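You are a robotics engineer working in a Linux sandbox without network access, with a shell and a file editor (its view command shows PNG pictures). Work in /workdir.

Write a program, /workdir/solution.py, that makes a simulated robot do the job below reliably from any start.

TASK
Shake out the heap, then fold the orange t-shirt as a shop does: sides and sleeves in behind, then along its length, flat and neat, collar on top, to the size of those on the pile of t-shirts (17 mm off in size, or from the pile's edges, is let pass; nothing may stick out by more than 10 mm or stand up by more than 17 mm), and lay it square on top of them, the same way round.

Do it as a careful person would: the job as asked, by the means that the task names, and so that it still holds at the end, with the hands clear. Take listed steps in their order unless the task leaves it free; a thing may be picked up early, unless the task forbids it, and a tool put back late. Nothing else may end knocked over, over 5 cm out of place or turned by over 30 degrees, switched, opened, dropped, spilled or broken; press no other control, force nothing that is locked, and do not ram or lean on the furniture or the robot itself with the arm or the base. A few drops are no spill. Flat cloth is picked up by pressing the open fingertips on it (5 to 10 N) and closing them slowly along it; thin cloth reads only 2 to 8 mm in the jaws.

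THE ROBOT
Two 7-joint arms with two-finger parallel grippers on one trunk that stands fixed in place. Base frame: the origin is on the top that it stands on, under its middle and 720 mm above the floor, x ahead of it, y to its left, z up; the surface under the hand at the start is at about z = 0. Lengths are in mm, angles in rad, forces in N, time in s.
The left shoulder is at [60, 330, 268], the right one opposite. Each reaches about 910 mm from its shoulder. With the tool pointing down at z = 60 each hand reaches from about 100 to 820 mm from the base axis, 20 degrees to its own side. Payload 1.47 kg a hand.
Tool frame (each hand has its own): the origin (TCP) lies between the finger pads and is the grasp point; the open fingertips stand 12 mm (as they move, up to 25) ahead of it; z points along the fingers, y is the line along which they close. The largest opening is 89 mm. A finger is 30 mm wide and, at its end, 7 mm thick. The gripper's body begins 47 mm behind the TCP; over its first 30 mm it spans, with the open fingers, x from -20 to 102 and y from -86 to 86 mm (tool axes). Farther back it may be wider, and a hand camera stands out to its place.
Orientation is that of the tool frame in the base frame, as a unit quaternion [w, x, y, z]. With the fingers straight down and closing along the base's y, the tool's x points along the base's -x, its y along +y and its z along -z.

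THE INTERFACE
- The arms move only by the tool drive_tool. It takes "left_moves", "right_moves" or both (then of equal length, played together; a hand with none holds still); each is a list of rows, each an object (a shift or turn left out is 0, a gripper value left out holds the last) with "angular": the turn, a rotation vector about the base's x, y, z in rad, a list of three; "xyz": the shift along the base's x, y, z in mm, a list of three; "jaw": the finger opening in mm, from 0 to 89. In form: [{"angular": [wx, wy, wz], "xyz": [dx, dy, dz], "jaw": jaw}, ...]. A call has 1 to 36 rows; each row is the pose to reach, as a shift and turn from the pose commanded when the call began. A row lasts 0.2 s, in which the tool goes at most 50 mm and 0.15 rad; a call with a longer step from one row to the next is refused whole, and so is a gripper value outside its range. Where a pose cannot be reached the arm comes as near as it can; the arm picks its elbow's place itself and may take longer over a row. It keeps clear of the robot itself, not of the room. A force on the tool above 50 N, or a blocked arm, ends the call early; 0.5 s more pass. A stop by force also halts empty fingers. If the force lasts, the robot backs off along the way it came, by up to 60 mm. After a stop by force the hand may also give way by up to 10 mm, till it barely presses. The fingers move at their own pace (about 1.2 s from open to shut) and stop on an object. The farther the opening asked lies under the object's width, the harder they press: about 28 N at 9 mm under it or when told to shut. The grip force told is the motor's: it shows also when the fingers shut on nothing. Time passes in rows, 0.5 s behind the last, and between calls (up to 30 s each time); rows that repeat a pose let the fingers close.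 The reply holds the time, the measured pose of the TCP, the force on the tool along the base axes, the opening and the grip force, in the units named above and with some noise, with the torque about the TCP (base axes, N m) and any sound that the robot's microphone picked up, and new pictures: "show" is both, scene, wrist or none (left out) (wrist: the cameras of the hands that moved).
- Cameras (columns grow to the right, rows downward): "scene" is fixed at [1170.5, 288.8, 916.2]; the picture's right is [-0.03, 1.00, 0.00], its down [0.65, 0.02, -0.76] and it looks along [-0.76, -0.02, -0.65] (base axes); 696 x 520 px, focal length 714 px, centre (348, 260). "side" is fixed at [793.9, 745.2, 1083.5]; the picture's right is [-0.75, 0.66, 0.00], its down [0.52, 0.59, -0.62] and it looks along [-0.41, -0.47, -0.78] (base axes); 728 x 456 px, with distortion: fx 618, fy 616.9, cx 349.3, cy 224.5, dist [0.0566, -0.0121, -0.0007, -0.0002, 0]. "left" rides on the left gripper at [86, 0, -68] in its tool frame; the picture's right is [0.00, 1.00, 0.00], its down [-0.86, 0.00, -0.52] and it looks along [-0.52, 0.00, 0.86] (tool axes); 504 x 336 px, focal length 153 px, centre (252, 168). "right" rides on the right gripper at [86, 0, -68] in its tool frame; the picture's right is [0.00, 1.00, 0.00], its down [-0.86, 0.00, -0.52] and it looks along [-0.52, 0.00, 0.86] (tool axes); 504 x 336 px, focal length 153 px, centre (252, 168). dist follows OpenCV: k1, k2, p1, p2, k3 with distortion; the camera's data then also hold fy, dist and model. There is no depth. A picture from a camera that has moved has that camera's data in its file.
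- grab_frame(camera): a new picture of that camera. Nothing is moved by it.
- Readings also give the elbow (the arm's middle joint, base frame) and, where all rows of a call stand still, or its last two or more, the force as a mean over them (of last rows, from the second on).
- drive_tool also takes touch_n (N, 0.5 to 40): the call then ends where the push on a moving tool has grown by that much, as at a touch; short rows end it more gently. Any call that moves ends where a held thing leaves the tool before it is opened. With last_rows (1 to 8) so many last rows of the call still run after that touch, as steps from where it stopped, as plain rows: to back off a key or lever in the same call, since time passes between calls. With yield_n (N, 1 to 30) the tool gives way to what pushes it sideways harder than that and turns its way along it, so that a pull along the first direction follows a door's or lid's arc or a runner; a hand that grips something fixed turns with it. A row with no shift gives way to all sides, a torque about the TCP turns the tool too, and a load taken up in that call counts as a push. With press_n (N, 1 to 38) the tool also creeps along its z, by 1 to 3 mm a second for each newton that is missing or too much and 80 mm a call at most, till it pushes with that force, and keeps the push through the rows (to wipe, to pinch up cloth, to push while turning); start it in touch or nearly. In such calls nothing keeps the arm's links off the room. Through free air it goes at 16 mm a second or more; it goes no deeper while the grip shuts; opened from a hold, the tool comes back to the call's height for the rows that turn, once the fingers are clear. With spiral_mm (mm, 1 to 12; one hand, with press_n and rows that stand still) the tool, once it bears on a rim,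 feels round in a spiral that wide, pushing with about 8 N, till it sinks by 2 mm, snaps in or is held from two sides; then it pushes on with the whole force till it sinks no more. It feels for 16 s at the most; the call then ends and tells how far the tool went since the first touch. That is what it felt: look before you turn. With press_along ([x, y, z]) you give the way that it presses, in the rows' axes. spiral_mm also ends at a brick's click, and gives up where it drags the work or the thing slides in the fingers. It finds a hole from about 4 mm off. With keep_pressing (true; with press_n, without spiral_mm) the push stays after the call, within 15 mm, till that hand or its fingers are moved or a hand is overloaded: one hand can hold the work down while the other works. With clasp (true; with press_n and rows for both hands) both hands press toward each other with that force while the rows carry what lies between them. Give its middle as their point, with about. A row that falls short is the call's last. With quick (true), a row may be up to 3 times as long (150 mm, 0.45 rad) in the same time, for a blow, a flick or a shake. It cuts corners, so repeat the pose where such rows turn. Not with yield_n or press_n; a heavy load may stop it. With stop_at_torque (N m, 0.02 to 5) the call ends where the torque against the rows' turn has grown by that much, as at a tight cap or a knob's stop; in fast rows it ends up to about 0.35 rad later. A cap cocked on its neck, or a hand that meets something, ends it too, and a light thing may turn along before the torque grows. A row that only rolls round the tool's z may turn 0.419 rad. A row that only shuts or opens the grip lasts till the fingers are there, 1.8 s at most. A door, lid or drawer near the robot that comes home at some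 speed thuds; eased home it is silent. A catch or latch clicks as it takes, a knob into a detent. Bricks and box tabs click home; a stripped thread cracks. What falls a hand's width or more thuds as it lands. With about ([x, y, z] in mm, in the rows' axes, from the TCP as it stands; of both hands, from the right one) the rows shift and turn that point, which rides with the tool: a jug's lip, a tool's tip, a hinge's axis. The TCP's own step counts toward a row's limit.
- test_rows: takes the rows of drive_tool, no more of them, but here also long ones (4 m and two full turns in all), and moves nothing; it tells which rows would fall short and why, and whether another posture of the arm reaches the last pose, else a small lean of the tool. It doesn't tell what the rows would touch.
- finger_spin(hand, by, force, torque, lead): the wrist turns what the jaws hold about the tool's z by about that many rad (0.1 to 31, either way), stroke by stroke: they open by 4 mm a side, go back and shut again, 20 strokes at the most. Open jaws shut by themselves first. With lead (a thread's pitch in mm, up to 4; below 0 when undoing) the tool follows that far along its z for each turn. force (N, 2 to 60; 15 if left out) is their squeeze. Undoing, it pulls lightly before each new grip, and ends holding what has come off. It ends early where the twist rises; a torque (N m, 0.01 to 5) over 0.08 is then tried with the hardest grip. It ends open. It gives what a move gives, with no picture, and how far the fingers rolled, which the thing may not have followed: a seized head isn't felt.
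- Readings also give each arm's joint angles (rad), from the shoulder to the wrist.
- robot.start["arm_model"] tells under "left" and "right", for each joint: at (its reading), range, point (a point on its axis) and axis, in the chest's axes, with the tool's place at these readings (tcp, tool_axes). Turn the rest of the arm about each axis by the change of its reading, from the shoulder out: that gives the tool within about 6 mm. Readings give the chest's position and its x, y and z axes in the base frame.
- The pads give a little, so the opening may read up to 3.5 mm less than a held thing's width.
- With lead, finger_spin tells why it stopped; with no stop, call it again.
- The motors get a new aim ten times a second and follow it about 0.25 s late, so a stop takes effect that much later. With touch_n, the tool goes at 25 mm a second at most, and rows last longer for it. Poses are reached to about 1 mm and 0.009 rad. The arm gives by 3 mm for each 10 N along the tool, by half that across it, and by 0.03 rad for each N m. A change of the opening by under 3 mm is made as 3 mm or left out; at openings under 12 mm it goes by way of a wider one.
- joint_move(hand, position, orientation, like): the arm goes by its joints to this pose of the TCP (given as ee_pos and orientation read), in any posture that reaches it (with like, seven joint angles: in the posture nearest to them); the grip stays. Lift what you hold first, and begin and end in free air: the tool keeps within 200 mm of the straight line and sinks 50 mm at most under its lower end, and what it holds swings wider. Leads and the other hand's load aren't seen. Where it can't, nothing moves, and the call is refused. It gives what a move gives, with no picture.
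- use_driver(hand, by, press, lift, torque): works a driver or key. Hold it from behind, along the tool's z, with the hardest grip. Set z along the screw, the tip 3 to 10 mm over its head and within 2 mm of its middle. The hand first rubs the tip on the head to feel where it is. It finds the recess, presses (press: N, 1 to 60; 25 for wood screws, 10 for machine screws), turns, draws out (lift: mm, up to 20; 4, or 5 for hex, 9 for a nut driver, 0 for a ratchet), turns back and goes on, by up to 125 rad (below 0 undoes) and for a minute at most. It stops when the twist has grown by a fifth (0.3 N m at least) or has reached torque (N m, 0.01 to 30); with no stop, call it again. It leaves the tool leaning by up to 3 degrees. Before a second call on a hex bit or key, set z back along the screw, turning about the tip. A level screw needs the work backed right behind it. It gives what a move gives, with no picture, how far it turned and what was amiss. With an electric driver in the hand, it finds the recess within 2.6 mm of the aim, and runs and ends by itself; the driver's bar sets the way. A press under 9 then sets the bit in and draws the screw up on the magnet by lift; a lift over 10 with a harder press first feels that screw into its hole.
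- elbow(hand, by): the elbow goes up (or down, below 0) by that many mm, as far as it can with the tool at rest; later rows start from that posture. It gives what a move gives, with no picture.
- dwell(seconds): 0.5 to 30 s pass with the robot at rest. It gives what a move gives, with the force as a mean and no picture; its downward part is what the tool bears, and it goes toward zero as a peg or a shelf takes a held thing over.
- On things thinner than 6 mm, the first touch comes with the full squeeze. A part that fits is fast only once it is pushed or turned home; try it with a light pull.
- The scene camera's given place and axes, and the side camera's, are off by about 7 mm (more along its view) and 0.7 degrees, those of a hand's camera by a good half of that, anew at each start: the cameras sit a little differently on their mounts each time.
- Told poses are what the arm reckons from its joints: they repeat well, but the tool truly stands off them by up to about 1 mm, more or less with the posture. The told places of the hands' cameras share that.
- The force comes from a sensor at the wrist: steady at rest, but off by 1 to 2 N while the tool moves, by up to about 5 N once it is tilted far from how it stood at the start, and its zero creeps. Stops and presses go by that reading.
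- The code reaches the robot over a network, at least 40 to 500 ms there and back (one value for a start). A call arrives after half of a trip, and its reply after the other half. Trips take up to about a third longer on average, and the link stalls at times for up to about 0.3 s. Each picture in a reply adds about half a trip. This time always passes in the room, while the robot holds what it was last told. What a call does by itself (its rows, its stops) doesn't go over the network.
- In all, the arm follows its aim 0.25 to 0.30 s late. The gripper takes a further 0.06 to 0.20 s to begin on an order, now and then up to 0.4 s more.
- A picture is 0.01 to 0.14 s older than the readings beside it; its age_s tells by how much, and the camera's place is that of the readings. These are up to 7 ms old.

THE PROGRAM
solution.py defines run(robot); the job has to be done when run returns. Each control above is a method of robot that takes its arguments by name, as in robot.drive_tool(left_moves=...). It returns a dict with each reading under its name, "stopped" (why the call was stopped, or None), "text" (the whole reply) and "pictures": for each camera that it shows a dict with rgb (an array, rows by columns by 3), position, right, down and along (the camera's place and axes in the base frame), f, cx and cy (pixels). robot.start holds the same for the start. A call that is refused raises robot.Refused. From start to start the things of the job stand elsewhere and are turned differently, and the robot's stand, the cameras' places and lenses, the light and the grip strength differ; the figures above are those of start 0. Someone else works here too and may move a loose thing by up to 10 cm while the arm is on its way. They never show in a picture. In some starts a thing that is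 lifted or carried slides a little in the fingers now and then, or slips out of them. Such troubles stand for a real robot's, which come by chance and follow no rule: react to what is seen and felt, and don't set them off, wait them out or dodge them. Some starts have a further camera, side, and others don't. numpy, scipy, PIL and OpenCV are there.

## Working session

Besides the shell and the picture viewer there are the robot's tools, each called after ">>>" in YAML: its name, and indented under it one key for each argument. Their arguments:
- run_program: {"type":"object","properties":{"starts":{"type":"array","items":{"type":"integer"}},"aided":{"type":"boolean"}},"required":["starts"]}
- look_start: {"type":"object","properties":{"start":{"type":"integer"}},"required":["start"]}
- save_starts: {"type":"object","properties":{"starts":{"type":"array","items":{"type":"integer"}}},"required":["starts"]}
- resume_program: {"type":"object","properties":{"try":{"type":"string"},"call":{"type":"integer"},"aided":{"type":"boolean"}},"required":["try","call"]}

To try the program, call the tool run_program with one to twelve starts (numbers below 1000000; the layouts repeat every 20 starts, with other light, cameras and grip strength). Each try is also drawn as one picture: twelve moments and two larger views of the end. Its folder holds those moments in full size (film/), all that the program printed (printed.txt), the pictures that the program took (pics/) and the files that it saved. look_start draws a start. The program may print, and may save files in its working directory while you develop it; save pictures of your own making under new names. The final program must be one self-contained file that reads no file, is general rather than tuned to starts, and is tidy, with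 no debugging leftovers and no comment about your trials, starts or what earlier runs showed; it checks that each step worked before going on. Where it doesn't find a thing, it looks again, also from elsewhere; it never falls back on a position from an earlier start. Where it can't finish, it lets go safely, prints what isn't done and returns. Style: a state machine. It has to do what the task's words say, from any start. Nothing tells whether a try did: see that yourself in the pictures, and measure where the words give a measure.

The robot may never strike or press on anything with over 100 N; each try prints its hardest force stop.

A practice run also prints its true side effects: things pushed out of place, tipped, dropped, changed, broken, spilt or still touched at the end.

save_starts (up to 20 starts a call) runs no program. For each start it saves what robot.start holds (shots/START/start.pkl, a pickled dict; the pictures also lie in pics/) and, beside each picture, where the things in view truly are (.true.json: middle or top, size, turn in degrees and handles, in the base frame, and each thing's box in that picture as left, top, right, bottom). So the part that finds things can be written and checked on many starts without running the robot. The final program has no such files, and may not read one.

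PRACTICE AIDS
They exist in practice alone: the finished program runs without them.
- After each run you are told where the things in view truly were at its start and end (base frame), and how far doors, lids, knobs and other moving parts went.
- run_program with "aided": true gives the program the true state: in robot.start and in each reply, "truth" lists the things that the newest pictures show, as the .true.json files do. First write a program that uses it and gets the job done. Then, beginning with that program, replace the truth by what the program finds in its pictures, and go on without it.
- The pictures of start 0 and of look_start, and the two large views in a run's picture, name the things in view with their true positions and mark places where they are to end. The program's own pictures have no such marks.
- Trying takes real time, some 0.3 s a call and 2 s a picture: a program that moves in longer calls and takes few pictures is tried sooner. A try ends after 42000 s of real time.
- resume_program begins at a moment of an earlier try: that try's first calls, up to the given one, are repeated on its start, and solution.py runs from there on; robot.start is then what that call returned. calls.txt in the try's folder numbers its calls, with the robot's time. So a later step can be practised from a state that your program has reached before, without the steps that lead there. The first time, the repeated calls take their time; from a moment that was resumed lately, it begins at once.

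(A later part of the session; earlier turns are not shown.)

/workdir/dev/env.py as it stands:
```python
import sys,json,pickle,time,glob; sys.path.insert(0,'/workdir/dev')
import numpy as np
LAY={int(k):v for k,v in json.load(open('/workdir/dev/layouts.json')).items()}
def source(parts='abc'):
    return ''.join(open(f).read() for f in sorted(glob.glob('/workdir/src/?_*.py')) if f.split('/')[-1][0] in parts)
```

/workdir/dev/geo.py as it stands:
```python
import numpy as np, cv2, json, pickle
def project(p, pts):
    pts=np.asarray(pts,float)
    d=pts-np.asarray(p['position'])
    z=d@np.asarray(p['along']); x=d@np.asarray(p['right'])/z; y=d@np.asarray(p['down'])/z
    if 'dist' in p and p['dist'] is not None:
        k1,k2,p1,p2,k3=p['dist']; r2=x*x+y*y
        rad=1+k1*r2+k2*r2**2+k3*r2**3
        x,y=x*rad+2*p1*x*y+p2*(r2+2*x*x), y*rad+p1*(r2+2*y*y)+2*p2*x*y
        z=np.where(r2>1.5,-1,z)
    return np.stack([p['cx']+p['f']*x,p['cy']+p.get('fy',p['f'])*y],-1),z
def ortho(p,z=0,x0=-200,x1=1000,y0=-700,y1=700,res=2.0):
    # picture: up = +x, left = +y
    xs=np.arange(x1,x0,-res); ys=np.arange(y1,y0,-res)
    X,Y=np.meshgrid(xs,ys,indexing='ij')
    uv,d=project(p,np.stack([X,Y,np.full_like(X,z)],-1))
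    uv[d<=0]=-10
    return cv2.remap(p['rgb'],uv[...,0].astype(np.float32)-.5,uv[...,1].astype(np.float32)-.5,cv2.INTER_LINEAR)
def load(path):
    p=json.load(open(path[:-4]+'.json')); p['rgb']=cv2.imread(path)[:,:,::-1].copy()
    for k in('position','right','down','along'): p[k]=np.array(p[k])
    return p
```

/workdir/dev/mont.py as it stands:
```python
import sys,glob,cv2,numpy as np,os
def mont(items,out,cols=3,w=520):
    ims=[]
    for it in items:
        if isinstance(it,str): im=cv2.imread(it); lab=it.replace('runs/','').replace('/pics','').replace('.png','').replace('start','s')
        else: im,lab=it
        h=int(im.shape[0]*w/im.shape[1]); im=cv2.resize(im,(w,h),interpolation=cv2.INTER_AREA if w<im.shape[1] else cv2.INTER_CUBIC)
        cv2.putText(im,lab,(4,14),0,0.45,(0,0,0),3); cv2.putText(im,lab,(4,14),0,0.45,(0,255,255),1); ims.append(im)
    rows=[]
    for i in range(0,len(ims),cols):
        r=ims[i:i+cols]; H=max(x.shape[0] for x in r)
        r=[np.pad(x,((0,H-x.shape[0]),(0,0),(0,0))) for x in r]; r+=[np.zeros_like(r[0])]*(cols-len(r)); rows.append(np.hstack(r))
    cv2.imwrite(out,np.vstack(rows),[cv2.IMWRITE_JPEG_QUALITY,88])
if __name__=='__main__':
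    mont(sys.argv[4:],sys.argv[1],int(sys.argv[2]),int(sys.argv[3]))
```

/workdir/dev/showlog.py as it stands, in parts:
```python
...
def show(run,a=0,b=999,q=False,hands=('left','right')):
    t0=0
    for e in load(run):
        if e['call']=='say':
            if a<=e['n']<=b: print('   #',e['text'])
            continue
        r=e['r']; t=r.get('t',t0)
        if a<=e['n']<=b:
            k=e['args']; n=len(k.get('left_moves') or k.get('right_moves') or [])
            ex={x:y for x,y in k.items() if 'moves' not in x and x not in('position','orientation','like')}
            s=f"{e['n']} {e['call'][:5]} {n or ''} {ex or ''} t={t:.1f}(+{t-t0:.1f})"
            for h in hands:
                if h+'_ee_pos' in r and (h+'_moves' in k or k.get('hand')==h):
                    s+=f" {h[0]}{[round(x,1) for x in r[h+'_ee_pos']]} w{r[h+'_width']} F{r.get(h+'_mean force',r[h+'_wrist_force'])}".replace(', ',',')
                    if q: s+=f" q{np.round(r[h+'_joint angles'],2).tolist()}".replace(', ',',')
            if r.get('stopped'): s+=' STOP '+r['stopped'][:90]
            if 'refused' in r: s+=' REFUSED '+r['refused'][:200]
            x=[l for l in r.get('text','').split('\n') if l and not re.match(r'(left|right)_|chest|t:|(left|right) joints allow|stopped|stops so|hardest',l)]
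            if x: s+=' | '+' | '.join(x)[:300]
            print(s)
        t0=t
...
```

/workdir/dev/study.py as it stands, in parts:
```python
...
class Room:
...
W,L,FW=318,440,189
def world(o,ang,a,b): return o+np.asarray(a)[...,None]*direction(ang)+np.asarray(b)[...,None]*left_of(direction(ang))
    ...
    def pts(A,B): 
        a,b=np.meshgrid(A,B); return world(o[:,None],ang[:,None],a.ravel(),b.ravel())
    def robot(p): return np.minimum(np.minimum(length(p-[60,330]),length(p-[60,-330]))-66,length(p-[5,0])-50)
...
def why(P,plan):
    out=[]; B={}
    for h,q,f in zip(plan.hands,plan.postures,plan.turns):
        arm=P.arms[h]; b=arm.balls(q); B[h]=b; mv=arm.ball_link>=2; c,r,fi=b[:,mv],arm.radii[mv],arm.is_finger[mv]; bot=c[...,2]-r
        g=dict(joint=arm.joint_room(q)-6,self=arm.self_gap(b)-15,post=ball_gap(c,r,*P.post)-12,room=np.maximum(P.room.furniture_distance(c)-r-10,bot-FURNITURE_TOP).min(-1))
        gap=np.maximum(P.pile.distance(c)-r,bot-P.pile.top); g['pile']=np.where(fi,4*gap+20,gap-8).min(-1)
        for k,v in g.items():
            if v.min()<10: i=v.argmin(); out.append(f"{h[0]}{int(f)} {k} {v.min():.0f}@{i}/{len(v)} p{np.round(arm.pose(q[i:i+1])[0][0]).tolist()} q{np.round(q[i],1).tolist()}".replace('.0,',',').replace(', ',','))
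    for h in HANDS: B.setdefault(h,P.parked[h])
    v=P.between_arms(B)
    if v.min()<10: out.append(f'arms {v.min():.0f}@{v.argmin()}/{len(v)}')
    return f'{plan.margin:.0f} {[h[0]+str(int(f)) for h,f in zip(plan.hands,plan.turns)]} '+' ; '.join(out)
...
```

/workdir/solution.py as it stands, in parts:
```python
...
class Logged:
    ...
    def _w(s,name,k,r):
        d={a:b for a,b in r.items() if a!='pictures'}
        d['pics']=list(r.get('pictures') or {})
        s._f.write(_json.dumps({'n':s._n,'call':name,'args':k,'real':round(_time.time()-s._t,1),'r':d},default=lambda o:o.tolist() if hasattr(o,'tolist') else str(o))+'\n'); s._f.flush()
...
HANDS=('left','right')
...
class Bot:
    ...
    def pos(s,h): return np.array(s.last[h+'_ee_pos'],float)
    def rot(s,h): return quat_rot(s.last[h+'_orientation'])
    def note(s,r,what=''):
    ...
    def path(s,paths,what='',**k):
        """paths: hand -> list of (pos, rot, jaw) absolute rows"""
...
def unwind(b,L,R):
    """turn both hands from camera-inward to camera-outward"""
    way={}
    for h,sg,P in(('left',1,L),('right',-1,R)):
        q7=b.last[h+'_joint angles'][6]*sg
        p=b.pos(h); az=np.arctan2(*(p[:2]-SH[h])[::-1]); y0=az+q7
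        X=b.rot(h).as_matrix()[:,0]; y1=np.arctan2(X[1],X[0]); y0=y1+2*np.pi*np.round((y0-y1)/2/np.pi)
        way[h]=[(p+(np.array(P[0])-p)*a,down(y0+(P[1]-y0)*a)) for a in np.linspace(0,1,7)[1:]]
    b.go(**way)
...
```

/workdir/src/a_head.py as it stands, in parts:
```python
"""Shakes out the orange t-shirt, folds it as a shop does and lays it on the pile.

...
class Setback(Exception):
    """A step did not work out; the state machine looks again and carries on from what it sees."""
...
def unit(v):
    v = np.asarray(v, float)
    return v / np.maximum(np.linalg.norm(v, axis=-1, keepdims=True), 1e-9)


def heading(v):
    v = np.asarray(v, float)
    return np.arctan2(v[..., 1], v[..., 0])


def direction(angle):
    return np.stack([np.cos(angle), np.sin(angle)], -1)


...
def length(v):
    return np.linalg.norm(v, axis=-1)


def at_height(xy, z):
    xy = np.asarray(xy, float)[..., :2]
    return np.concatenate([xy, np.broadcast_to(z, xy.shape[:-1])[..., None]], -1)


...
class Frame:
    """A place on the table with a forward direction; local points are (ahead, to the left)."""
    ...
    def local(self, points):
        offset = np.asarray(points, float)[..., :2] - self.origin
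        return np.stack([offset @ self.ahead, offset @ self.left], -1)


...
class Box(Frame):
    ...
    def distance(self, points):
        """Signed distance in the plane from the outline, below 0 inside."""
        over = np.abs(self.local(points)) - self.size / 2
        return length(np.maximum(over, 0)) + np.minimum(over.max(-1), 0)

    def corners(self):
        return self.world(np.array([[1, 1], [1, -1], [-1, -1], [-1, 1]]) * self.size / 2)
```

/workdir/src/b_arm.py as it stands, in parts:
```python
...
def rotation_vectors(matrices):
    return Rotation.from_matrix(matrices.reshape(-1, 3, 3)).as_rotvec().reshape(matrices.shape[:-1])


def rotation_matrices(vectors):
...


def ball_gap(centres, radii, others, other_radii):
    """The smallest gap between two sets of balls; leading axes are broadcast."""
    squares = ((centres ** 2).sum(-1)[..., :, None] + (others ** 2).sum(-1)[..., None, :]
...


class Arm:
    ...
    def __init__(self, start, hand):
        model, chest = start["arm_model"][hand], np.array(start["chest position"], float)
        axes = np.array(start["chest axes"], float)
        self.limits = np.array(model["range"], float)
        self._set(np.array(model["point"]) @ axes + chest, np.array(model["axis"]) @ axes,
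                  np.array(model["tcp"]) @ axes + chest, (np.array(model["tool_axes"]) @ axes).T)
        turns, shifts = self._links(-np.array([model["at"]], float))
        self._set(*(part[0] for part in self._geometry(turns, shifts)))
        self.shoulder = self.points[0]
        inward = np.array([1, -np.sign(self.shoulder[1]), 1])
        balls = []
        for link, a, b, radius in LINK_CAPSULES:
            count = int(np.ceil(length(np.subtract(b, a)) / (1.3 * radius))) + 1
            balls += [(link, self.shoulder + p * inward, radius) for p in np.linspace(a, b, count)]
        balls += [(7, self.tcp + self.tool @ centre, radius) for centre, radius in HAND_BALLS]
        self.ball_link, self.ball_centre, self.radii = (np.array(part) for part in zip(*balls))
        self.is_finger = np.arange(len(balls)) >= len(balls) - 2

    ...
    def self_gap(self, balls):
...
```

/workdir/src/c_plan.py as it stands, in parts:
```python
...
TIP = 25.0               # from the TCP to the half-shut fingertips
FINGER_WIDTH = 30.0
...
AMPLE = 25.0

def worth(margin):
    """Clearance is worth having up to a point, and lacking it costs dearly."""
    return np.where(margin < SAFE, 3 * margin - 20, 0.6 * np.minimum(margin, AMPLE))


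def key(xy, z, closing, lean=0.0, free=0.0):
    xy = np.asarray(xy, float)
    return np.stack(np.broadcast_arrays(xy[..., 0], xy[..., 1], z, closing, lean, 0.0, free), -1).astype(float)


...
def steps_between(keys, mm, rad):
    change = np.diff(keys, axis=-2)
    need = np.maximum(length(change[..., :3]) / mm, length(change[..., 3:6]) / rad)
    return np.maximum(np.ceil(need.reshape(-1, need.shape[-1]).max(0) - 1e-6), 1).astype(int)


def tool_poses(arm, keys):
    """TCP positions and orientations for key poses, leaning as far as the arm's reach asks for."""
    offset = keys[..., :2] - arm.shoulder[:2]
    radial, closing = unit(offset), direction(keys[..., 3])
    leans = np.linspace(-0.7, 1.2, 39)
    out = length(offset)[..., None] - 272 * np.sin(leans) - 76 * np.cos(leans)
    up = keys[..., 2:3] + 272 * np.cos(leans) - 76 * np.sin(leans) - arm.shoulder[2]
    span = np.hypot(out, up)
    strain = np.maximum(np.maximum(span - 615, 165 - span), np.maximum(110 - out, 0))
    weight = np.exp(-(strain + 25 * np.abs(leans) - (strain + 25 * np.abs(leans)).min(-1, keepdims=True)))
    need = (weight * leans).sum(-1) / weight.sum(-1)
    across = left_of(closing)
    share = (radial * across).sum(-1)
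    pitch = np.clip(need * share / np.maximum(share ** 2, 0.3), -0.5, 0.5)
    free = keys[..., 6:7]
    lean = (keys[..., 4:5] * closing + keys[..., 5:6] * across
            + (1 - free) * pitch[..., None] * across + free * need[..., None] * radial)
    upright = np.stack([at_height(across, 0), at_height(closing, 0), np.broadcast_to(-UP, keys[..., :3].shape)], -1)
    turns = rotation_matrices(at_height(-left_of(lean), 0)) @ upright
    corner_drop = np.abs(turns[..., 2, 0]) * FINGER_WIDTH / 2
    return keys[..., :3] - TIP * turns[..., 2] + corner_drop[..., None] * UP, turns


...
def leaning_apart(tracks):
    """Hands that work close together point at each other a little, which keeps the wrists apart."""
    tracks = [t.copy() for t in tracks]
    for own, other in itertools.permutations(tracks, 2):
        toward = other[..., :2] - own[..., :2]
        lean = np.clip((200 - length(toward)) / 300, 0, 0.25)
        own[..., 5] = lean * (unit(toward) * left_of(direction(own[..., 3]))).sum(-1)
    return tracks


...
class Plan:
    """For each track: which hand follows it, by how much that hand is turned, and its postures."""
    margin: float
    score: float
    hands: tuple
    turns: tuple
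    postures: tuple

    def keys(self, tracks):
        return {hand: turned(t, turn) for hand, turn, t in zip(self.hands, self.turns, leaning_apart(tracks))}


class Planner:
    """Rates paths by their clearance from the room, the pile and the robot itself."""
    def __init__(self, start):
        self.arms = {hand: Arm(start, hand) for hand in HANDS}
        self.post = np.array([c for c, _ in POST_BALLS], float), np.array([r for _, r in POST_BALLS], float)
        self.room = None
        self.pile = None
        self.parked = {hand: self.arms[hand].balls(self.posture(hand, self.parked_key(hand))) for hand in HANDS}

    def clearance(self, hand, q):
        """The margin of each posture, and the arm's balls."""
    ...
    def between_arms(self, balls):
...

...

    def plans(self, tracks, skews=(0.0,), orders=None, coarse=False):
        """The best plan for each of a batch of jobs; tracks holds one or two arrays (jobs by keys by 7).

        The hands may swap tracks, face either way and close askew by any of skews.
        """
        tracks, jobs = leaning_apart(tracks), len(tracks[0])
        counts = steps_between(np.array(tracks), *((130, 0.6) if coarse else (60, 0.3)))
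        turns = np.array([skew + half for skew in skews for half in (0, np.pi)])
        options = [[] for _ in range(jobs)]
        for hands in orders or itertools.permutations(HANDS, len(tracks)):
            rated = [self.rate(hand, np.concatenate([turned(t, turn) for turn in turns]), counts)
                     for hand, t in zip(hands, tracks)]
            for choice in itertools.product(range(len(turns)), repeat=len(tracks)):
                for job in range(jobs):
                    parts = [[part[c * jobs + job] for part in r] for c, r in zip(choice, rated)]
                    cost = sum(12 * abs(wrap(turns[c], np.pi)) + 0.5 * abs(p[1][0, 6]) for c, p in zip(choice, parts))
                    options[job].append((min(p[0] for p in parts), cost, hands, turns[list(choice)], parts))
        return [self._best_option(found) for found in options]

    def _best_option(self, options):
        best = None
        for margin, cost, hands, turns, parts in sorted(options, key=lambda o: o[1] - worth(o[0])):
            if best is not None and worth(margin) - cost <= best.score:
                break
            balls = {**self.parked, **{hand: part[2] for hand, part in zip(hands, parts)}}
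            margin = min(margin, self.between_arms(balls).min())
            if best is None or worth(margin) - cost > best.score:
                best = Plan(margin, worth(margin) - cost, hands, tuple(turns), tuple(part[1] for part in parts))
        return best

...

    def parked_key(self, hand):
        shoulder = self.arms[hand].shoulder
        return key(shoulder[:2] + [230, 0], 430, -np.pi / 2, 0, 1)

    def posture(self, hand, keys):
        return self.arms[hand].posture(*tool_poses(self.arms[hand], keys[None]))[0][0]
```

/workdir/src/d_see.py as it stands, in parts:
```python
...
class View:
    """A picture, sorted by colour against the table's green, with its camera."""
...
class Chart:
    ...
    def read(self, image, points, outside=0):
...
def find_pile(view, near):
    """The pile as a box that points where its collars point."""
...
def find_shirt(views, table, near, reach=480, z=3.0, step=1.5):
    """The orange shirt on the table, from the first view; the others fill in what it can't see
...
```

```bash
cd /workdir; python3 - <<'E'
s=open('src/c_plan.py').read()
s=s.replace("def key(xy, z, closing, lean=0.0, free=0.0):","def key(xy, z, closing, lean=0.0, pitch=0.0, free=0.0):").replace("z, closing, lean, 0.0, free), -1)","z, closing, lean, pitch, free), -1)")
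s=s.replace("own[..., 5] = lean *","own[..., 5] += lean *")
s=s.replace("""        self.parked = {hand: self.arms[hand].balls(self.posture(hand, self.parked_key(hand))) for hand in HANDS}
""","""        self.rests = {hand: self._rest_postures(hand) for hand in HANDS}
""")
s=s.replace("""            balls = {**self.parked, **{hand: part[2] for hand, part in zip(hands, parts)}}
            margin = min(margin, self.between_arms(balls).min())
            if best is None or worth(margin) - cost > best.score:
                best = Plan(margin, worth(margin) - cost, hands, tuple(turns), tuple(part[1] for part in parts))
""","""            balls, starts = ({hand: part[i] for hand, part in zip(hands, parts)} for i in (2, 1))
            starts = {hand: postures[0] for hand, postures in starts.items()}
            if len(hands) == 2:
                gap = self.between_arms(balls).min()
            else:
                idle = other_hand(hands[0])
                gaps = self.between_arms({**balls, idle: self.arms[idle].balls(self.rests[idle])[:, None]}).min(1)
                rest = np.argmax(np.minimum(gaps, 2 * AMPLE))
                gap, starts[idle] = gaps[rest], self.rests[idle][rest]
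            margin = min(margin, gap)
            if best is None or worth(margin) - cost > best.score:
                best = Plan(margin, worth(margin) - cost, hands, tuple(turns), starts, tuple(part[1] for part in parts))
""")
s=s.replace("""    turns: tuple
    postures: tuple""","""    turns: tuple
    starts: dict
    postures: tuple""").replace("and its postures.\"\"\"","and its postures;\n    starts holds the postures in which both arms begin.\"\"\"")
a=s.index("    def parked_key")
s=s[:a]+'''    def posture(self, hand, keys):
        return self.arms[hand].posture(*tool_poses(self.arms[hand], keys))[0]

    def lookout(self, hand, radius=380, inward=0.2, z=440, turn=0.3, pitch=0.4):
        """A high pose from which the hand's camera overlooks the table."""
        shoulder = self.arms[hand].shoulder[:2]
        side = -np.sign(shoulder[1])
        return key(shoulder + radius * direction(side * inward), z, side * (inward + turn) - np.pi / 2, pitch=pitch, free=1)

    def _rest_postures(self, hand):
        return self.posture(hand, np.array([self.lookout(hand), self.lookout(hand, 380, -0.45, 450, 0.9, 0.3),
                                            self.lookout(hand, 270, -0.1, 560, 0.3, 0.2)]))

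    def route(self, now, goals):
        """Legs (hand, posture) that take the arms, one at a time, to their goals; and the route's margin."""
        known = {}

        def leg_margin(hand, start, end, other):
            name = hand, start.tobytes(), end.tobytes(), other.tobytes()
            if name not in known:
                postures = np.linspace(start, end, 14)
                margins, balls = self.clearance(hand, postures)
                heights = self.arms[hand].pose(postures)[0][:, 2]
                gaps = self.between_arms({hand: balls, other_hand(hand): self.arms[other_hand(hand)].balls(other)})
                margins = np.minimum(margins, gaps)
                known[name] = min(margins.min() - min(margins[0], 0), heights.min() - min(*heights[[0, -1]], 170) + 35)
            return known[name]

        best = -np.inf, None, None
        for detours in sorted(itertools.product(range(4), repeat=2), key=np.count_nonzero):
            for first, then in itertools.product(itertools.permutations(HANDS), repeat=2):
                steps = [(hand, self.rests[hand][i - 1]) for hand, i in zip(first, detours) if i]
                state, legs, margin = dict(now), [], AMPLE
                for hand, end in steps + [(hand, goals[hand]) for hand in then]:
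                    if np.abs(end - state[hand]).max() > 0.03:
                        margin = min(margin, leg_margin(hand, state[hand], end, state[other_hand(hand)]))
                        state[hand] = end
                        legs.append((hand, end))
                best = max(best, (worth(margin) - 4 * len(legs), margin, legs), key=lambda route: route[0])
            if best[1] > AMPLE / 2:
                break
        return best[2], best[1]

'''
s=s.replace("def worth(",'''def other_hand(hand):
    return HANDS[1 - HANDS.index(hand)]


def worth(''')
open('src/c_plan.py','w').write(s)
s=open('dev/study.py').read()
s=s.replace(",0,1)",",free=1)").replace("P.parked[h]","P.arms[h].balls(plan.starts[h])")
open('dev/study.py','w').write(s)
E
cat > src/e_move.py <<'E'

# ---------------------------------------------------------------- moving

FAST, STEADY, SLOW = 48.0, 32.0, 16.0     # mm in a row
WIDE = 89.0
PRESS = 7.0
HOVER = 130.0
TIGHTEST = -8.0          # the least margin with which a path is still taken; the balls are then just apart


class Hands:
    """The two hands: their readings, paths of rows, and travel through free air."""

    def __init__(self, robot, planner):
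        self.robot, self.planner, self.reading = robot, planner, dict(robot.start)
        self.force_zero = {hand: np.zeros(3) for hand in HANDS}

    def joints(self, hand):
        return np.array(self.reading[hand + "_joint angles"], float)

    def width(self, hand):
        return float(self.reading[hand + "_width"])

    def force(self, hand):
        return np.array(self.reading[hand + "_wrist_force"], float) - self.force_zero[hand]

    def pose(self, hand):
        """The pose that the hand is told to hold: where it presses, a little below where it is."""
        w, x, y, z = self.reading[hand + "_orientation"]
        give = max(self.force(hand)[2] - 1.0, 0.0) / 2.2
        return np.array(self.reading[hand + "_ee_pos"], float) - give * UP, Rotation.from_quat([x, y, z, w]).as_matrix()

    def fingertips(self, hand):
        position, turn = self.pose(hand)
        return position + TIP * turn[:, 2] - abs(turn[2, 0]) * FINGER_WIDTH / 2 * UP

    def drive(self, rows, **options):
        """One call of rows; returns why it was stopped, if it was."""
        try:
            reply = self.robot.drive_tool(**{hand + "_moves": moves for hand, moves in rows.items()}, **options)
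        except self.robot.Refused as refusal:
            raise Setback(f"a move was refused ({refusal})")
        self.reading.update(reply)
        return reply["stopped"]

    def set_jaws(self, opening, hands=HANDS):
        hands = [hand for hand in hands if abs(self.width(hand) - opening) > 3.5]
        if hands:
            self.drive({hand: [{"jaw": float(opening)}] for hand in hands})

    def _leg(self, hand, start, end, count):
        """Poses from the key start, or from where the hand is, to the key end."""
        arm = self.planner.arms[hand]
        if start is not None:
            return tool_poses(arm, np.linspace(start, end, count + 1))
        (position, turn), (last_position, last_turn) = self.pose(hand), tool_poses(arm, end)
        shares = np.linspace(0, 1, count + 1)[:, None]
        return (position + shares * (last_position - position),
                rotation_matrices(shares * rotation_vectors(last_turn @ turn.T)) @ turn)

    def follow(self, keys, paces, jaws=None, **options):
        """Takes the hands through their keys, each at its pace and with its opening; returns why it was stopped."""
        paces = np.broadcast_to(paces, len(next(iter(keys.values()))))
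        rows = {hand: [] for hand in keys}
        for i, (pace, jaw) in enumerate(zip(paces, jaws or [None] * len(paces))):
            for count in range(1, 200):
                legs = {hand: self._leg(hand, k[i - 1] if i else None, k[i], count) for hand, k in keys.items()}
                if all(length(np.diff(p, axis=0)).max() <= pace
                       and length(rotation_vectors(r[1:] @ np.swapaxes(r[:-1], 1, 2))).max() <= 0.135 for p, r in legs.values()):
                    break
            for hand, (positions, turns) in legs.items():
                rows[hand] += [(position, turn, jaw) for position, turn in zip(positions[1:], turns[1:])]
        origins = {hand: self.pose(hand) for hand in keys}
        for first in range(0, len(rows[next(iter(keys))]), 36):
            call = {hand: [] for hand in keys}
            for hand, (origin, facing) in list(origins.items()):
                for position, turn, jaw in rows[hand][first:first + 36]:
                    call[hand].append({"xyz": (position - origin).tolist(), "angular": rotation_vectors(turn @ facing.T).tolist(),
                                       **({} if jaw is None else {"jaw": float(jaw)})})
                    origins[hand] = position, turn
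            stopped = self.drive(call, **options)
            if stopped:
                return stopped
        return None

    def shake(self, swing, times, hands=HANDS):
        rows = [{"xyz": [float(v) for v in swing]}, {"xyz": [0.0, 0.0, 0.0]}] * times
        return self.drive({hand: rows for hand in hands}, quick=True)

    def press(self, hands):
        """Presses the open fingertips on the cloth."""
        for _ in range(5):
            light = [hand for hand in hands if not 4.5 < self.force(hand)[2] < 12]
            if not light:
                return
            self.drive({hand: [{}] * 3 for hand in light}, press_n=PRESS, press_along=[0.0, 0.0, -1.0])
        raise Setback("the fingertips find nothing to press on")

    def rise(self, height):
        """Takes hands that are lower than this straight up."""
        lifts = {hand: height - self.fingertips(hand)[2] for hand in HANDS if self.fingertips(hand)[2] < height - 15}
        if lifts:
            shares = np.linspace(0, 1, int(max(lifts.values()) / FAST) + 2)[1:]
            self.drive({hand: [{"xyz": [0.0, 0.0, float(lift * share)]} for share in shares] for hand, lift in lifts.items()})

    def travel(self, goals):
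        """Takes the empty hands through free air to these postures."""
        now = {hand: self.joints(hand) for hand in HANDS}
        legs, margin = self.planner.route(now, {**now, **goals})
        if margin < TIGHTEST:
            raise Setback("the arms have no clear way")
        for hand, posture in legs:
            self._joint_move(hand, posture)
        self.force_zero = {hand: np.array(self.reading[hand + "_wrist_force"], float) for hand in HANDS}

    def _joint_move(self, hand, posture, splits=2):
        (position,), (turn,) = self.planner.arms[hand].pose(posture[None])
        x, y, z, w = Rotation.from_matrix(turn).as_quat()
        try:
            reply = self.robot.joint_move(hand=hand, position=position.tolist(), like=posture.tolist(),
                                          orientation=[float(v) for v in (w, x, y, z)])
        except self.robot.Refused as refusal:
            if not splits:
                raise Setback(f"the {hand} arm can't get there ({refusal})")
            self._joint_move(hand, (self.joints(hand) + posture) / 2, splits - 1)
            return self._joint_move(hand, posture, splits - 1)
        self.reading.update(reply)
        if reply["stopped"] or length(self.pose(hand)[0] - position) > 15:
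            raise Setback(f"the {hand} arm did not arrive ({reply['stopped']})")


class Eyes:
    """Takes pictures from suitable places and keeps what is known of the room."""

    def __init__(self, robot, hands, planner):
        self.robot, self.hands, self.planner = robot, hands, planner
        self.room = None

    def snap(self, hand):
        view = View(self.robot.grab_frame(camera=hand)["pictures"][hand])
        if self.room is not None:
            self.room.add(hand, view)
        return view

    def survey(self):
        """Looks all round from above; learns the room and returns the views."""
        self.hands.rise(400)
        self.hands.set_jaws(WIDE)
        views, self.room = [], None
        for turn, pitch in ((-1.4, 0.0), (1.3, 0.15), (-0.5, 0.55), (0.3, 0.4)):
            self.hands.travel({hand: self.planner.posture(hand, self.planner.lookout(hand, turn=turn, pitch=pitch)[None])[0]
                               for hand in HANDS})
            views += [(hand, self.snap(hand)) for hand in HANDS]
        self.room = self.planner.room = Room(views)
        return [view for _, view in views[::-1]]

    def look(self, centre, size):
        """Views of a spot: first from straight above it, then from where the other hand waits."""
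        height, back = np.clip(0.75 * size + 150, 300, 520), max(0.5 * size - 130, 0) + 25
        facings = np.arange(8) * np.pi / 4
        keys = key(centre - back * direction(facings), height - 124, facings - np.pi / 2, pitch=0.546, free=1)
        plans = self.planner.plans([keys[:, None]], halves=(0.0,))
        plan = max(plans, key=lambda p: p.score - 3 * np.abs(p.postures[0][0, [2, 4, 6]]).sum())
        if plan.margin < TIGHTEST:
            raise Setback("no hand gets above the spot to look at")
        self.hands.travel(plan.starts)
        self.hands.set_jaws(WIDE)
        return [self.snap(plan.hands[0]), self.snap(other_hand(plan.hands[0]))]

E
python3 - <<'E'
s=open('/workdir/src/c_plan.py').read()
s=s.replace("skews=(0.0,), orders=None, coarse=False):","skews=(0.0,), halves=(0.0, np.pi), orders=None, coarse=False):").replace("for half in (0, np.pi)])","for half in halves])")
s=s.replace("need.reshape(-1, need.shape[-1]).max(0) - 1e-6), 1)","need.max(tuple(range(need.ndim - 1))) - 1e-6), 1)")
open('/workdir/src/c_plan.py','w').write(s)
E
cat > dev/mock.py <<'E'
"""Rough local stand-in for the robot: pinv arms, single-sheet PBD cloth, flat-shaded pictures."""
import sys,os; sys.path.insert(0,'/workdir/dev')
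from env import *
exec(source('abc'))
from scipy.spatial import cKDTree
from geo import project
H=10.6; TH=6.5
def shirt_mesh():
    A,B=np.meshgrid(np.arange(0,42)*H,np.arange(-23,24)*H,indexing='ij'); b=abs(B)
    top=440-np.where(b<50,10*(1-(b/50)**2),(b-50)*.45)
    inside=(A<=top+3)&((b<160)|((A>285-(b-160)*.35)&(b<240-(440-A-80).clip(0)*.35)))
    idx=-np.ones(A.shape,int); idx[inside]=np.arange(inside.sum()); uv=np.stack([A[inside],B[inside]],1)
    def pairs(di,dj):
        I,J=np.nonzero(inside); ok=(I+di<A.shape[0])&(J+dj<A.shape[1])&(J+dj>=0); I,J=I[ok],J[ok]; ok=inside[I+di,J+dj]; I,J=I[ok],J[ok]
        par=((I//di) if di else (J//dj))%2
        return [(idx[I,J][par==k],idx[I+di,J+dj][par==k]) for k in(0,1)]
    cons=[(a,b_,k) for d,k in(((1,0),1),((0,1),1),((1,1),.6),((1,-1),.6),((2,0),.02),((0,2),.02)) for a,b_ in pairs(*d)]
    q=np.stack([idx[:-1,:-1],idx[1:,:-1],idx[1:,1:],idx[:-1,1:]],-1).reshape(-1,4)
    return uv,cons,q[(q>=0).all(1)]
class Cloth:
    def __init__(s,world):
        s.w=world; s.uv,c,s.quads=shirt_mesh(); s.cons=[(a,b,k*.5,length(s.uv[a]-s.uv[b])) for a,b,k in c]
        s.x=at_height(s.uv,2.); s.v=np.zeros_like(s.x); s.grips={}; s.calm=0; s.n=0; s.tension={}
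    def ground(s,x):
        g=np.where(s.w.table.distance(x)<0,0.,-720.); return np.where(s.w.pile.distance(x)<0,42.,g)
    def step(s,dt,tips):
        if s.calm>60 and not s.grips: return
        x0=s.x; x=x0+(s.v*(1-2.5*dt)+[0,0,-9810*dt])*dt
        if s.n%5==0:
            p=cKDTree(x).query_pairs(TH+7,output_type='ndarray'); s.pairs=p[length(s.uv[p[:,0]]-s.uv[p[:,1]])>H*1.6]
            s.g=s.ground(x0)
        s.n+=1
        for h,(ids,off,dist,c0) in s.grips.items():
            d=x-tips[h]; r=length(d); m=r>dist+2; x[m]-=d[m]*((r[m]-dist[m]-2)/r[m])[:,None]; x[ids]=tips[h]+off
        for a,b,k,l in s.cons:
            d=x[b]-x[a]; r=np.sqrt(np.einsum('ij,ij->i',d,d))+1e-6; d*=(k*(1-l/r))[:,None]; x[a]+=d; x[b]-=d
        a,b=s.pairs.T; d=x[b]-x[a]; low=(np.maximum(x[a,2],x[b,2])-s.g[a]<32)
        dz=d[:,2]; dxy=np.hypot(d[:,0],d[:,1]); r=np.hypot(dxy,dz)+1e-6
        sg=np.sign((x0[b,2]-x0[a,2]))
        pen=np.where(low,np.where(dxy<8,4.5-dz*sg,0),TH+1.5-r); m=pen>0
        if m.any():
            a,b,d,pen,low,sg,r=a[m],b[m],d[m],pen[m],low[m],sg[m],r[m]; n=np.where(low[:,None],sg[:,None]*UP,d/r[:,None]); pen=np.minimum(pen,1.)
            rel=(x[b]-x0[b])-(x[a]-x0[a]); rel-=n*(rel*n).sum(1)[:,None]; rel*=np.minimum(1,.6*pen/(length(rel)+1e-9))[:,None]
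            c=(n*pen[:,None]-rel)*.5; cnt=np.maximum(np.bincount(a,minlength=len(x))+np.bincount(b,minlength=len(x)),1)
            for k in range(3): x[:,k]+=(np.bincount(b,c[:,k],len(x))-np.bincount(a,c[:,k],len(x)))/cnt
        pen=s.g+2-x[:,2]; m=(pen>0)&(pen<12); t=x[m,:2]-x0[m,:2]; x[m,:2]-=t*np.minimum(1,.9*pen[m]/(length(t)+1e-9))[:,None]; x[m,2]+=np.minimum(pen[m],1.5)
        m=pen>=12; x[m,:2]=x0[m,:2]; m&=s.g>1; x[m,2]=np.maximum(x[m,2],2)
        if s.n%2==0:
            for c,r in(((60,330),55),((60,-330),55),((0,0),45)):
                d=x[:,:2]-c; q=length(d); m=(q<r)&(x[:,2]<(300 if r>50 else 90)); x[m,:2]=c+d[m]*(r/q[m])[:,None]
        for h,(ids,off,dist,c0) in s.grips.items(): x[ids]=tips[h]+off
        s.v=np.clip((x-x0)/dt,-3000,3000); s.x=x; s.calm=s.calm+(1 if np.percentile(abs(s.v),98)<25 else .3) if not s.grips else 0
    def grip(s,h,tip,R,opening):
        loc=(s.x-tip)@R; m=(abs(loc[:,0])<15)&(abs(loc[:,1])<max(opening/2-4,10))&(abs(s.x[:,2]-tip[2])<28)
        if not m.any(): return 0
        ids=np.flatnonzero(m); D=length(s.uv[ids][:,None]-s.uv[ids][None]); keep=[]
        for i in np.argsort(length(loc[ids,:2])):
            if all(D[i,k]>35 for k in keep): keep.append(i)
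        ids=ids[keep]; off=(s.x[ids]-tip)*[1,1,0]+(s.x[ids,2:]-s.x[ids,2].min())*UP*.5
        s.grips[h]=(ids,off,(length(s.uv[:,None]-s.uv[ids][None])+length(off)).min(1),tip); s.calm=0
        return 3.2*len(ids)
    def slack(s,tips):
        if len(s.grips)<2: return 99
        a,b=(s.grips[h][0] for h in HANDS); return length(s.uv[a][:,None]-s.uv[b][None]).min()+12-length(tips['left']-tips['right'])
class Refused(Exception): pass
class World:
    def __init__(s,l):
        s.F=Frame(np.array(l['corner']),l['ang']); s.table=Box(s.F.world([-600,-400]),l['ang'],np.array([1200,800.]))
        s.rack=Box(s.F.world([-531-300,357]),l['ang'],np.array([600,700.]),291); s.pile=Box(np.array(l['pile'],float),np.radians(l['pyaw']+90),np.array([216,178.]),42)
class Robot:
    Refused=Refused
    def __init__(s,n,out,state='heap',slip=0.):
        s.rng=np.random.default_rng(n); l=LAY[n%20]; s.w=World(l); s.out=out; os.makedirs(out+'/pics',exist_ok=True); s.slip=slip
        for f in glob.glob(out+'/pics/*'): os.remove(f)
        d=pickle.load(open(f'/workdir/shots/{n%20}/start.pkl','rb')); s.P=Planner(d); s.arms=s.P.arms; s.fixed={c:d['pictures'][c] for c in('scene','side') if c in d['pictures']}
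        s.q={h:np.array(d[h+'_joint angles']) for h in HANDS}; s.cmd={h:s.fk(h) for h in HANDS}; s.jaw={h:89. for h in HANDS}; s.aim=dict(s.jaw); s.held={h:0 for h in HANDS}; s.open0=dict(s.jaw)
        s.mount={h:s.rng.normal(size=6)*[2.3,2.3,2.3,.005,.005,.005] for h in HANDS}; s.t=0; s.active=0; s.n=0; s.worst=(99,''); s.cloth=Cloth(s.w); s.cast=s.rng.uniform(.93,1.07,3)
        s.heap(l,state); s.start={**s.reply(None),'arm_model':d['arm_model'],'chest position':d['chest position'],'chest axes':d['chest axes']}
        s.start['pictures']={c:s.render(c) for c in list(HANDS)+list(s.fixed)}
    def heap(s,l,state):
        c=s.cloth; own=np.array(l['own'],float)[:,:2]; ax=own[2]-own[3]; F=Frame((own[2]+own[3])/2,heading(ax)-np.pi/2)
        f='/workdir/dev/heap_%s.npy'%state
        if not os.path.exists(f):
            w=c.w; c.w=World(dict(corner=[600,400],ang=0,pile=[-500,0],pyaw=0)); rng=np.random.default_rng(1)
            a,b=c.uv.T; a0=340; k=np.clip((abs(b)-150)/60,0,1)
            ph=b/34.; bb=b*.33+np.sign(b)*np.clip(abs(b)-170,0,99)*.35; aa=(a-a0)
            tri=lambda t,p:abs((t/p-.25)%1-.5)*p-p/4
            c.x=np.stack([300+tri(aa+20,200)*.95,bb,25+20*np.sin(ph*2.6)*(1-k)+(440-a)*.12*(1-k)],1) if state=='heap' else np.stack([300+tri(a,330)*.9+15*np.sin(b/30),tri(b+a*.4,380)*.9,20+a*.15+(b+240)*.1],1)
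            for i in range(500): c.calm=0; c.step(.003,{}); c.v*=.9
            np.save(f,c.x-[300,0,0]); c.w=w
        x=np.load(f); c.x=at_height(F.world(x[:,:2]*[1,1]),x[:,2]); c.v*=0; c.calm=99
    def fk(s,h): p,R=s.arms[h].pose(s.q[h][None]); return p[0],R[0]
    def tip(s,h):
        p,R=s.fk(h); return p+R[:,2]*(25-13*(s.jaw[h]/89)**2)
    def support(s,h):
        t=s.tip(h); R=s.fk(h)[1]; low=t[2]-abs(R[2,0])*15-abs(R[2,1])*s.jaw[h]/2; x=s.cloth.x; loc=(x-t)@R
        m=(abs(loc[:,0])<17)&(abs(abs(loc[:,1])-s.jaw[h]/2)<9)&(x[:,2]<70); g=float(s.cloth.ground(t[None])[0])
        return max(0,g+(min(3.5*m.sum()/4,14) if m.any() and not s.held[h] else 0)-low)*2.2
    def force(s,h):
        f=np.array([0,0,s.support(h)]); tips={k:s.tip(k) for k in HANDS}; sl=s.cloth.slack(tips)
        if sl<0: f=f+unit(tips[other_hand(h)]-tips[h])*-sl*.35
        return f
    def reply(s,stopped):
        r={'stopped':stopped,'text':'','t':round(s.t,1),'pictures':{},'truth':s.truth()}
        for h in HANDS:
            p,R=s.fk(h); x,y,z,w=Rotation.from_matrix(R).as_quat(); f=s.force(h)
            r.update({h+'_ee_pos':np.round(p+UP*f[2]/2.2,1).tolist(),h+'_orientation':[w,x,y,z],h+'_width':round(s.jaw[h],1),h+'_wrist_force':np.round(f+s.rng.normal(size=3)*.25,1).tolist(),h+'_joint angles':np.round(s.q[h],3).tolist()})
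        return r
    def truth(s):
        c=s.cloth; g=lambda a,b:np.round(c.x[np.argmin(length(c.uv-[a,b]))]).tolist()
        return [dict(name='orange t-shirt',centre=np.round(c.x.mean(0)).tolist(),own_corners=[g(0,-159),g(0,159),g(360,240),g(360,-240)],neck=g(430,0),top_z=round(c.x[:,2].max()),lies_open=0,corners=[])]
    def check(s):
        B={h:s.arms[h].balls(s.q[h]) for h in HANDS}; G=[(float(ball_gap(B['left'],s.arms['left'].radii,B['right'],s.arms['right'].radii)),'arms')]
        for h in HANDS:
            A=s.arms[h]; m=A.ball_link>=2; c,r=B[h][m],A.radii[m]
            G+=[(float(np.maximum(s.w.rack.distance(c)-r,c[:,2]-r-291).min()),h+' rack'),(float(ball_gap(c,r,*s.P.post)),h+' post'),(float(A.self_gap(B[h])),h+' self'),(float(np.maximum(s.w.pile.distance(c)-r,c[:,2]-r-42)[:-2].min()),h+' pile')]
        g=min(G)
        if g[0]<s.worst[0]: s.worst=(round(g[0]),g[1],s.n)
    def run_for(s,T,before):
        now={h:s.tip(h) for h in HANDS}; n=max(1,int(T/.003)); s.t+=T
        if s.cloth.grips or s.cloth.calm<=60: s.active+=T
        for i in range(n): s.cloth.step(.003,{h:before[h]+(now[h]-before[h])*(i+1)/n for h in HANDS})
    def fingers(s,T):
        left=None
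        for h in HANDS:
            if s.aim[h]>=s.jaw[h]: s.open0[h]=s.aim[h]
            s.jaw[h]=max(s.jaw[h]+np.clip(s.aim[h]-s.jaw[h],-75*T,75*T),s.held[h] if s.aim[h]<12 else 0)
            if s.held[h] and s.aim[h]>20 and s.jaw[h]>18: s.held[h]=0; s.cloth.grips.pop(h); s.open0[h]=s.jaw[h]
            if not s.held[h] and s.aim[h]<12 and s.jaw[h]<18 and s.open0[h]>20:
                if s.support(h)>2 or s.tip(h)[2]>80: s.held[h]=s.cloth.grip(h,s.tip(h),s.fk(h)[1],s.open0[h])
                s.open0[h]=0; s.jaw[h]=max(s.jaw[h],s.held[h])
            if s.held[h] and (s.rng.random()<s.slip*T or s.cloth.slack({k:s.tip(k) for k in HANDS})<-40): s.held[h]=0; s.cloth.grips.pop(h); s.jaw[h]=0; left=h
        return left
    def drive_tool(s,left_moves=None,right_moves=None,touch_n=None,press_n=None,press_along=None,quick=False,show=None):
        rows={h:m for h,m in(('left',left_moves),('right',right_moves)) if m}; n=len(next(iter(rows.values()))); json.dumps(rows)
        if not 1<=n<=36 or any(len(m)!=n for m in rows.values()): raise Refused('rows')
        k=3 if quick else 1; path={}
        for h,m in rows.items():
            P=np.array([[0,0,0]]+[r.get('xyz',[0,0,0]) for r in m],float); W=Rotation.from_rotvec([[0,0,0]]+[r.get('angular',[0,0,0]) for r in m])
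            if length(np.diff(P,axis=0)).max()>50*k+1e-6 or (W[1:]*W[:-1].inv()).magnitude().max()>.15*k: print('MOCK: step too long'); raise Refused('step too long')
            path[h]=(P+s.cmd[h][0],W.as_matrix()@s.cmd[h][1])
        s.n+=1; stopped=None; f0={h:s.force(h) for h in rows}; creep={h:0 for h in rows}
        for i in range(n):
            T=.2; step=max(length(P[i+1]-P[i]) for P,_ in path.values())
            for h,m in rows.items():
                if 'jaw' in m[i]: s.aim[h]=m[i]['jaw']
            if touch_n: T=max(T,step/25)
            if step<1e-3: T=max([T]+[abs(s.aim[h]-s.jaw[h])/75 for h in rows])
            sub=int(np.ceil(T/.1))
            for j in range(sub):
                before={h:s.tip(h) for h in HANDS}; a=(j+1)/sub
                for h,(P,R) in path.items():
                    if press_n: creep[h]+=np.clip((press_n-s.support(h))*.25,-3,2.5)
                    s.cmd[h]=(P[i]+(P[i+1]-P[i])*a-UP*creep[h],rotation_matrices(rotation_vectors(R[i+1]@R[i].T)*a)@R[i])
                    q,miss=s.arms[h].step(s.q[h][None],s.cmd[h][0][None],s.cmd[h][1][None],3); lim=s.arms[h].limits
                    if miss[0]>5 or (q[0]<lim[:,0]).any() or (q[0]>lim[:,1]).any(): s.worst=min(s.worst,(-1,h+' limit/reach',s.n))
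                    s.q[h]=q[0]
                s.check(); lost=s.fingers(T/sub); s.run_for(T/sub,before)
                if lost: stopped=f'stopped in row {i+1} ({lost} hand): the held thing left the tool'
                for h in rows:
                    if touch_n and length(s.force(h)-f0[h])>touch_n: stopped=f'stopped in row {i+1} ({h} hand): the force on the tool changed by as much as was asked'
                    if length(s.force(h))>50: stopped='the force on the tool passed its limit'; print('MOCK: force stop',s.n)
                if stopped: break
            if stopped: break
        s.fingers(.5); s.run_for(.5,{h:s.tip(h) for h in HANDS}); s.t+=.3
        return s.reply(stopped)
    def joint_move(s,hand,position,orientation,like):
        s.n+=1; q0=s.q[hand]; q1=np.array(like); P=s.arms[hand].pose(np.linspace(q0,q1,15))[0]; d=unit(P[-1]-P[0]); e=P-P[0]
        if length(e-np.clip(e@d,0,length(e[-1]))[:,None]*d).max()>200: raise Refused('too far from the line')
        for q in np.linspace(q0,q1,15)[1:]:
            before={h:s.tip(h) for h in HANDS}; s.q[hand]=q; s.check(); s.run_for(.14,before)
            if not s.held[hand] and length(s.cloth.x-s.tip(hand)).min()<15: s.worst=min(s.worst,(-1,'sweeps cloth',s.n))
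        s.cmd[hand]=s.fk(hand); return s.reply(None)
    def dwell(s,seconds): s.n+=1; s.run_for(seconds,{h:s.tip(h) for h in HANDS}); return s.reply(None)
    def grab_frame(s,camera):
        s.n+=1; s.t+=.3; return {'stopped':None,'text':'','pictures':{camera:s.render(camera)},'truth':s.truth()}
    def render(s,cam):
        if cam in HANDS:
            p,R=s.fk(cam); ax=np.array([[0,1,0],[-.857,0,-.515],[-.515,0,.857]])@R.T; told=dict(position=p+R@[86,0,-68],right=ax[0],down=ax[1],along=ax[2],f=153.,cx=252.,cy=168.)
            e=s.mount[cam]; a2=Rotation.from_rotvec(e[3:]).as_matrix()@ax; c=dict(told,position=told['position']+e[:3]@ax,right=a2[0],down=a2[1],along=a2[2]); w,h=504,336
        else: told=c={k:(np.array(v) if k in('position','right','down','along') else v) for k,v in s.fixed[cam].items() if k in('position','right','down','along','f','cx','cy')}; h,w=s.fixed[cam]['rgb'].shape[:2]
        S=2; yy,xx=(np.mgrid[:h*S,:w*S].astype('f')+.5)/S; o=np.array(c['position']); d=(c['along']+((xx-c['cx'])/c['f'])[...,None]*c['right']+((yy-c['cy'])/c['f'])[...,None]*c['down']).astype('f')
        im=np.empty(d.shape,np.uint8); im[:]=(195,122,82); dz=np.minimum(d[...,2:],-1e-3)
        items=[]
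        def poly(P,col,draw=True):
            P=np.concatenate([np.linspace(a,b,12) for a,b in zip(P,np.roll(P,-1,0))]); uv,z=project(c,P)
            if (z>30).sum()>2: cv2.fillPoly(im,[(np.clip(uv[z>30],-9e3,9e3)*S*8-4).astype(np.int32)],col,shift=3)
        K=s.w.rack.corners()
        for i in range(4): poly(np.array([[*K[i],-720],[*K[i-1],-720],[*K[i-1],0],[*K[i],0]]),(120,92,50))
        im[(s.w.table.distance(o[:2]-d[...,:2]*o[2]/dz)<0)&(d[...,2]<0)]=(112,150,118)
        for i in range(4): poly(np.array([[*K[i],0],[*K[i-1],0],[*K[i-1],291],[*K[i],291]]),(120,92,50))
        poly(at_height(K,291),(200,160,95))
        out=np.array([[-108,-84],[-108,84],[86,89],[108,50],[100,25],[98,0],[100,-25],[108,-50],[86,-89.]])
        for z,col,sh in((5,(120,120,122),4),(18,(120,120,122),4),(26,(200,180,70),0),(36,(215,195,75),0)): poly(at_height(s.w.pile.world(out+[sh,-sh]),z),col)
        x=s.cloth.x; Q=s.cloth.quads; uv,z=project(c,x); n=unit(np.cross(x[Q[:,2]]-x[Q[:,0]],x[Q[:,3]]-x[Q[:,1]])); mid=x[Q].mean(1); front=(n*(o-mid)).sum(1)>0
        r=length(s.cloth.uv[Q].mean(1)-[285,0]); col=np.where((front&(r<42))[:,None],[250,232,150],[205,103,66])*(.6+.4*abs(n[:,2:]))
        ok=(z[Q]>25).all(1)&~((mid[:,2]<-8)&(s.w.table.distance(o[:2]+(mid[:,:2]-o[:2])*(o[2]/(o[2]-mid[:,2]))[:,None])<0)); pts=(np.clip(uv[Q],-9e3,9e3)*S*8-4).astype(np.int32)
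        items=[(mid[i,2],0,pts[i],col[i].tolist()) for i in np.flatnonzero(ok)]
        for hd in HANDS:
            A=s.arms[hd]; p,R=s.fk(hd); B=[(b,r,(235,235,238)) for b,r,l in zip(A.balls(s.q[hd]),A.radii,A.ball_link) if l<(6 if hd==cam else 7)]
            if hd!=cam: B+=[(p+R@[0,0,-90],50,(235,235,238))]
            B+=[(p+R@[a,g*(s.jaw[hd]/2+5),zz],6,(35,33,32)) for g in(1,-1) for a in(-9,0,9) for zz in np.arange(-50,20-13*(s.jaw[hd]/89)**2,7)]
            for b,r,k in B:
                u,zz=project(c,b)
                if zz>r*1.3 and abs(u).max()<3000: items.append((b[2],1,(tuple((u*S).astype(int).tolist()),int(S*r*c['f']/zz)),k))
        for b,r in POST_BALLS:
            u,zz=project(c,np.array(b,float))
            if zz>r*1.5 and abs(u).max()<3000: items.append((b[2],1,(tuple((u*S).astype(int).tolist()),int(S*r*.9*c['f']/zz)),(70,72,80)))
        for _,kind,g,k in sorted(items,key=lambda t:t[0]):
            if kind: cv2.circle(im,g[0],g[1],k,-1)
            else: cv2.fillConvexPoly(im,g,k,shift=3)
        im=cv2.GaussianBlur(cv2.resize(im,(w,h),interpolation=cv2.INTER_AREA).astype('f'),(0,0),.6)*s.cast+s.rng.normal(size=(h,w,3))*2.5; im=im.clip(0,255).astype('u1')
        told={k:(v.tolist() if hasattr(v,'tolist') else v) for k,v in told.items()}; f=f'{s.out}/pics/{s.n:03d}_{cam}'; cv2.imwrite(f+'.png',im[:,:,::-1]); json.dump(told,open(f+'.json','w'))
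        return dict(told,rgb=im)
if __name__=='__main__':
    import traceback
    prog=open(sys.argv[1]).read(); opts=dict(a.split('=') for a in sys.argv[2:] if '=' in a)
    for n in [int(a) for a in sys.argv[2:] if '=' not in a]:
        out=f'/workdir/mock/m_start{n}'; r=Robot(n,out,opts.get('state','heap'),float(opts.get('slip',0))); os.chdir(out); g={'__name__':'solution'}; t=time.time(); print('=== start',n,flush=True)
        import types; m=types.ModuleType('solution'); sys.modules['solution']=m
        try: exec(compile(prog,'solution.py','exec'),m.__dict__); m.run(r)
        except Exception: traceback.print_exc()
        loc=r.w.pile.local(r.cloth.x); print(f'=== {n}: t={r.t:.0f} active={r.active:.0f} real={time.time()-t:.0f} worst={r.worst} on pile: {np.round(loc.min(0))} {np.round(loc.max(0))} neck {np.round(r.w.pile.local(r.truth()[0]["neck"]))}',flush=True)
E
cat > /tmp/s.py <<'E'
def run(robot):
    import time
    P=Planner(robot.start); H=Hands(robot,P); E=Eyes(robot,H,P); t=time.time()
    V=E.survey(); print('survey',robot.t,time.time()-t,[np.round((E.room.mounts[h]-robot.mount[h])*[1,1,1,57,57,57],1) for h in HANDS],E.room.table)
    sh=find_shirt(V,E.room.table,[400,0],600,step=3); print(sh.centre,sh.area)
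    V=E.look(robot.w.pile.origin,230); print(find_pile(V[0],robot.w.pile.origin),robot.w.pile)
    V=E.look(sh.centre,260); print(robot.t)
E
cat src/[a-e]_*.py /tmp/s.py > /tmp/sol.py; python3 dev/mock.py /tmp/sol.py 1 2 0 2>&1 | cut -c1-330;  python3 dev/mont.py view/a.jpg 4 380 $(ls mock/m_start1/pics/*.png | tail -12)
```

```text
=== start 1
survey 19.480000000000036 4.188934564590454 [array([-0.6, -1.2,  0. ,  0.1, -0. , -0. ]), array([ 0.2, -0. , -0.7,  0. , -0. ,  0. ])] Box(origin=array([ 17.79973463, 149.10850446]), angle=np.float64(0.7751871226989926), size=array([ 800.74529537, 1204.06088259]), top=0.0)
[539.19543457  -6.4689889 ] 21186
Box(origin=array([ 268.2380462 , -135.30106529]), angle=np.float64(0.5744479041593942), size=array([217.        , 175.13698666]), top=42.0) Box(origin=array([ 268., -135.]), angle=np.float64(0.5759586531581288), size=array([216., 178.]), top=42)
24.600000000000055
=== 1: t=25 active=0 real=7 worst=(99, '') on pile: [ 192. -149.] [390.  56.] neck [306. -52.]
=== start 2
survey 19.480000000000036 4.232206344604492 [array([-1.5, -0.4,  0.4,  0. , -0.1, -0. ]), array([ 0.2, -0.4,  0. ,  0. ,  0. ,  0. ])] Box(origin=array([216.32452035,  22.3960144 ]), angle=np.float64(-0.010515529211990348), size=array([1196.15411733,  799.95950184]), top=0.0)
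[669.08850098 274.13146973] 21357
Box(origin=array([664.05847139,  15.24214479]), angle=np.float64(1.604186272316656), size=array([217.        , 175.23278667]), top=42.0) Box(origin=array([664.,  16.]), angle=np.float64(1.6057029118347832), size=array([216., 178.]), top=42)
24.600000000000055
=== 2: t=25 active=0 real=7 worst=(60, 'left rack', 11) on pile: [ 151. -121.] [351.  84.] neck [266. -24.]
=== start 0
survey 19.480000000000036 4.46000337600708 [array([ 0.3,  0.1, -0.3, -0. ,  0. ,  0. ]), array([-0.2, -0.4,  0. ,  0. , -0. , -0. ])] Box(origin=array([12.48047698, 11.50893098]), angle=np.float64(0.009169552500342648), size=array([1196.81916492,  799.97786041]), top=0.0)
[423.21298218 304.54345703] 22059
Box(origin=array([434.96966033, -16.18340168]), angle=np.float64(1.5356103859682404), size=array([216.44      , 175.19907187]), top=42.0) Box(origin=array([435., -16.]), angle=np.float64(1.53588974175501), size=array([216., 178.]), top=42)
26.560000000000063
=== 0: t=27 active=0 real=8 worst=(44, 'arms', 22) on pile: [221. -91.] [404. 123.] neck [325.  10.]
```

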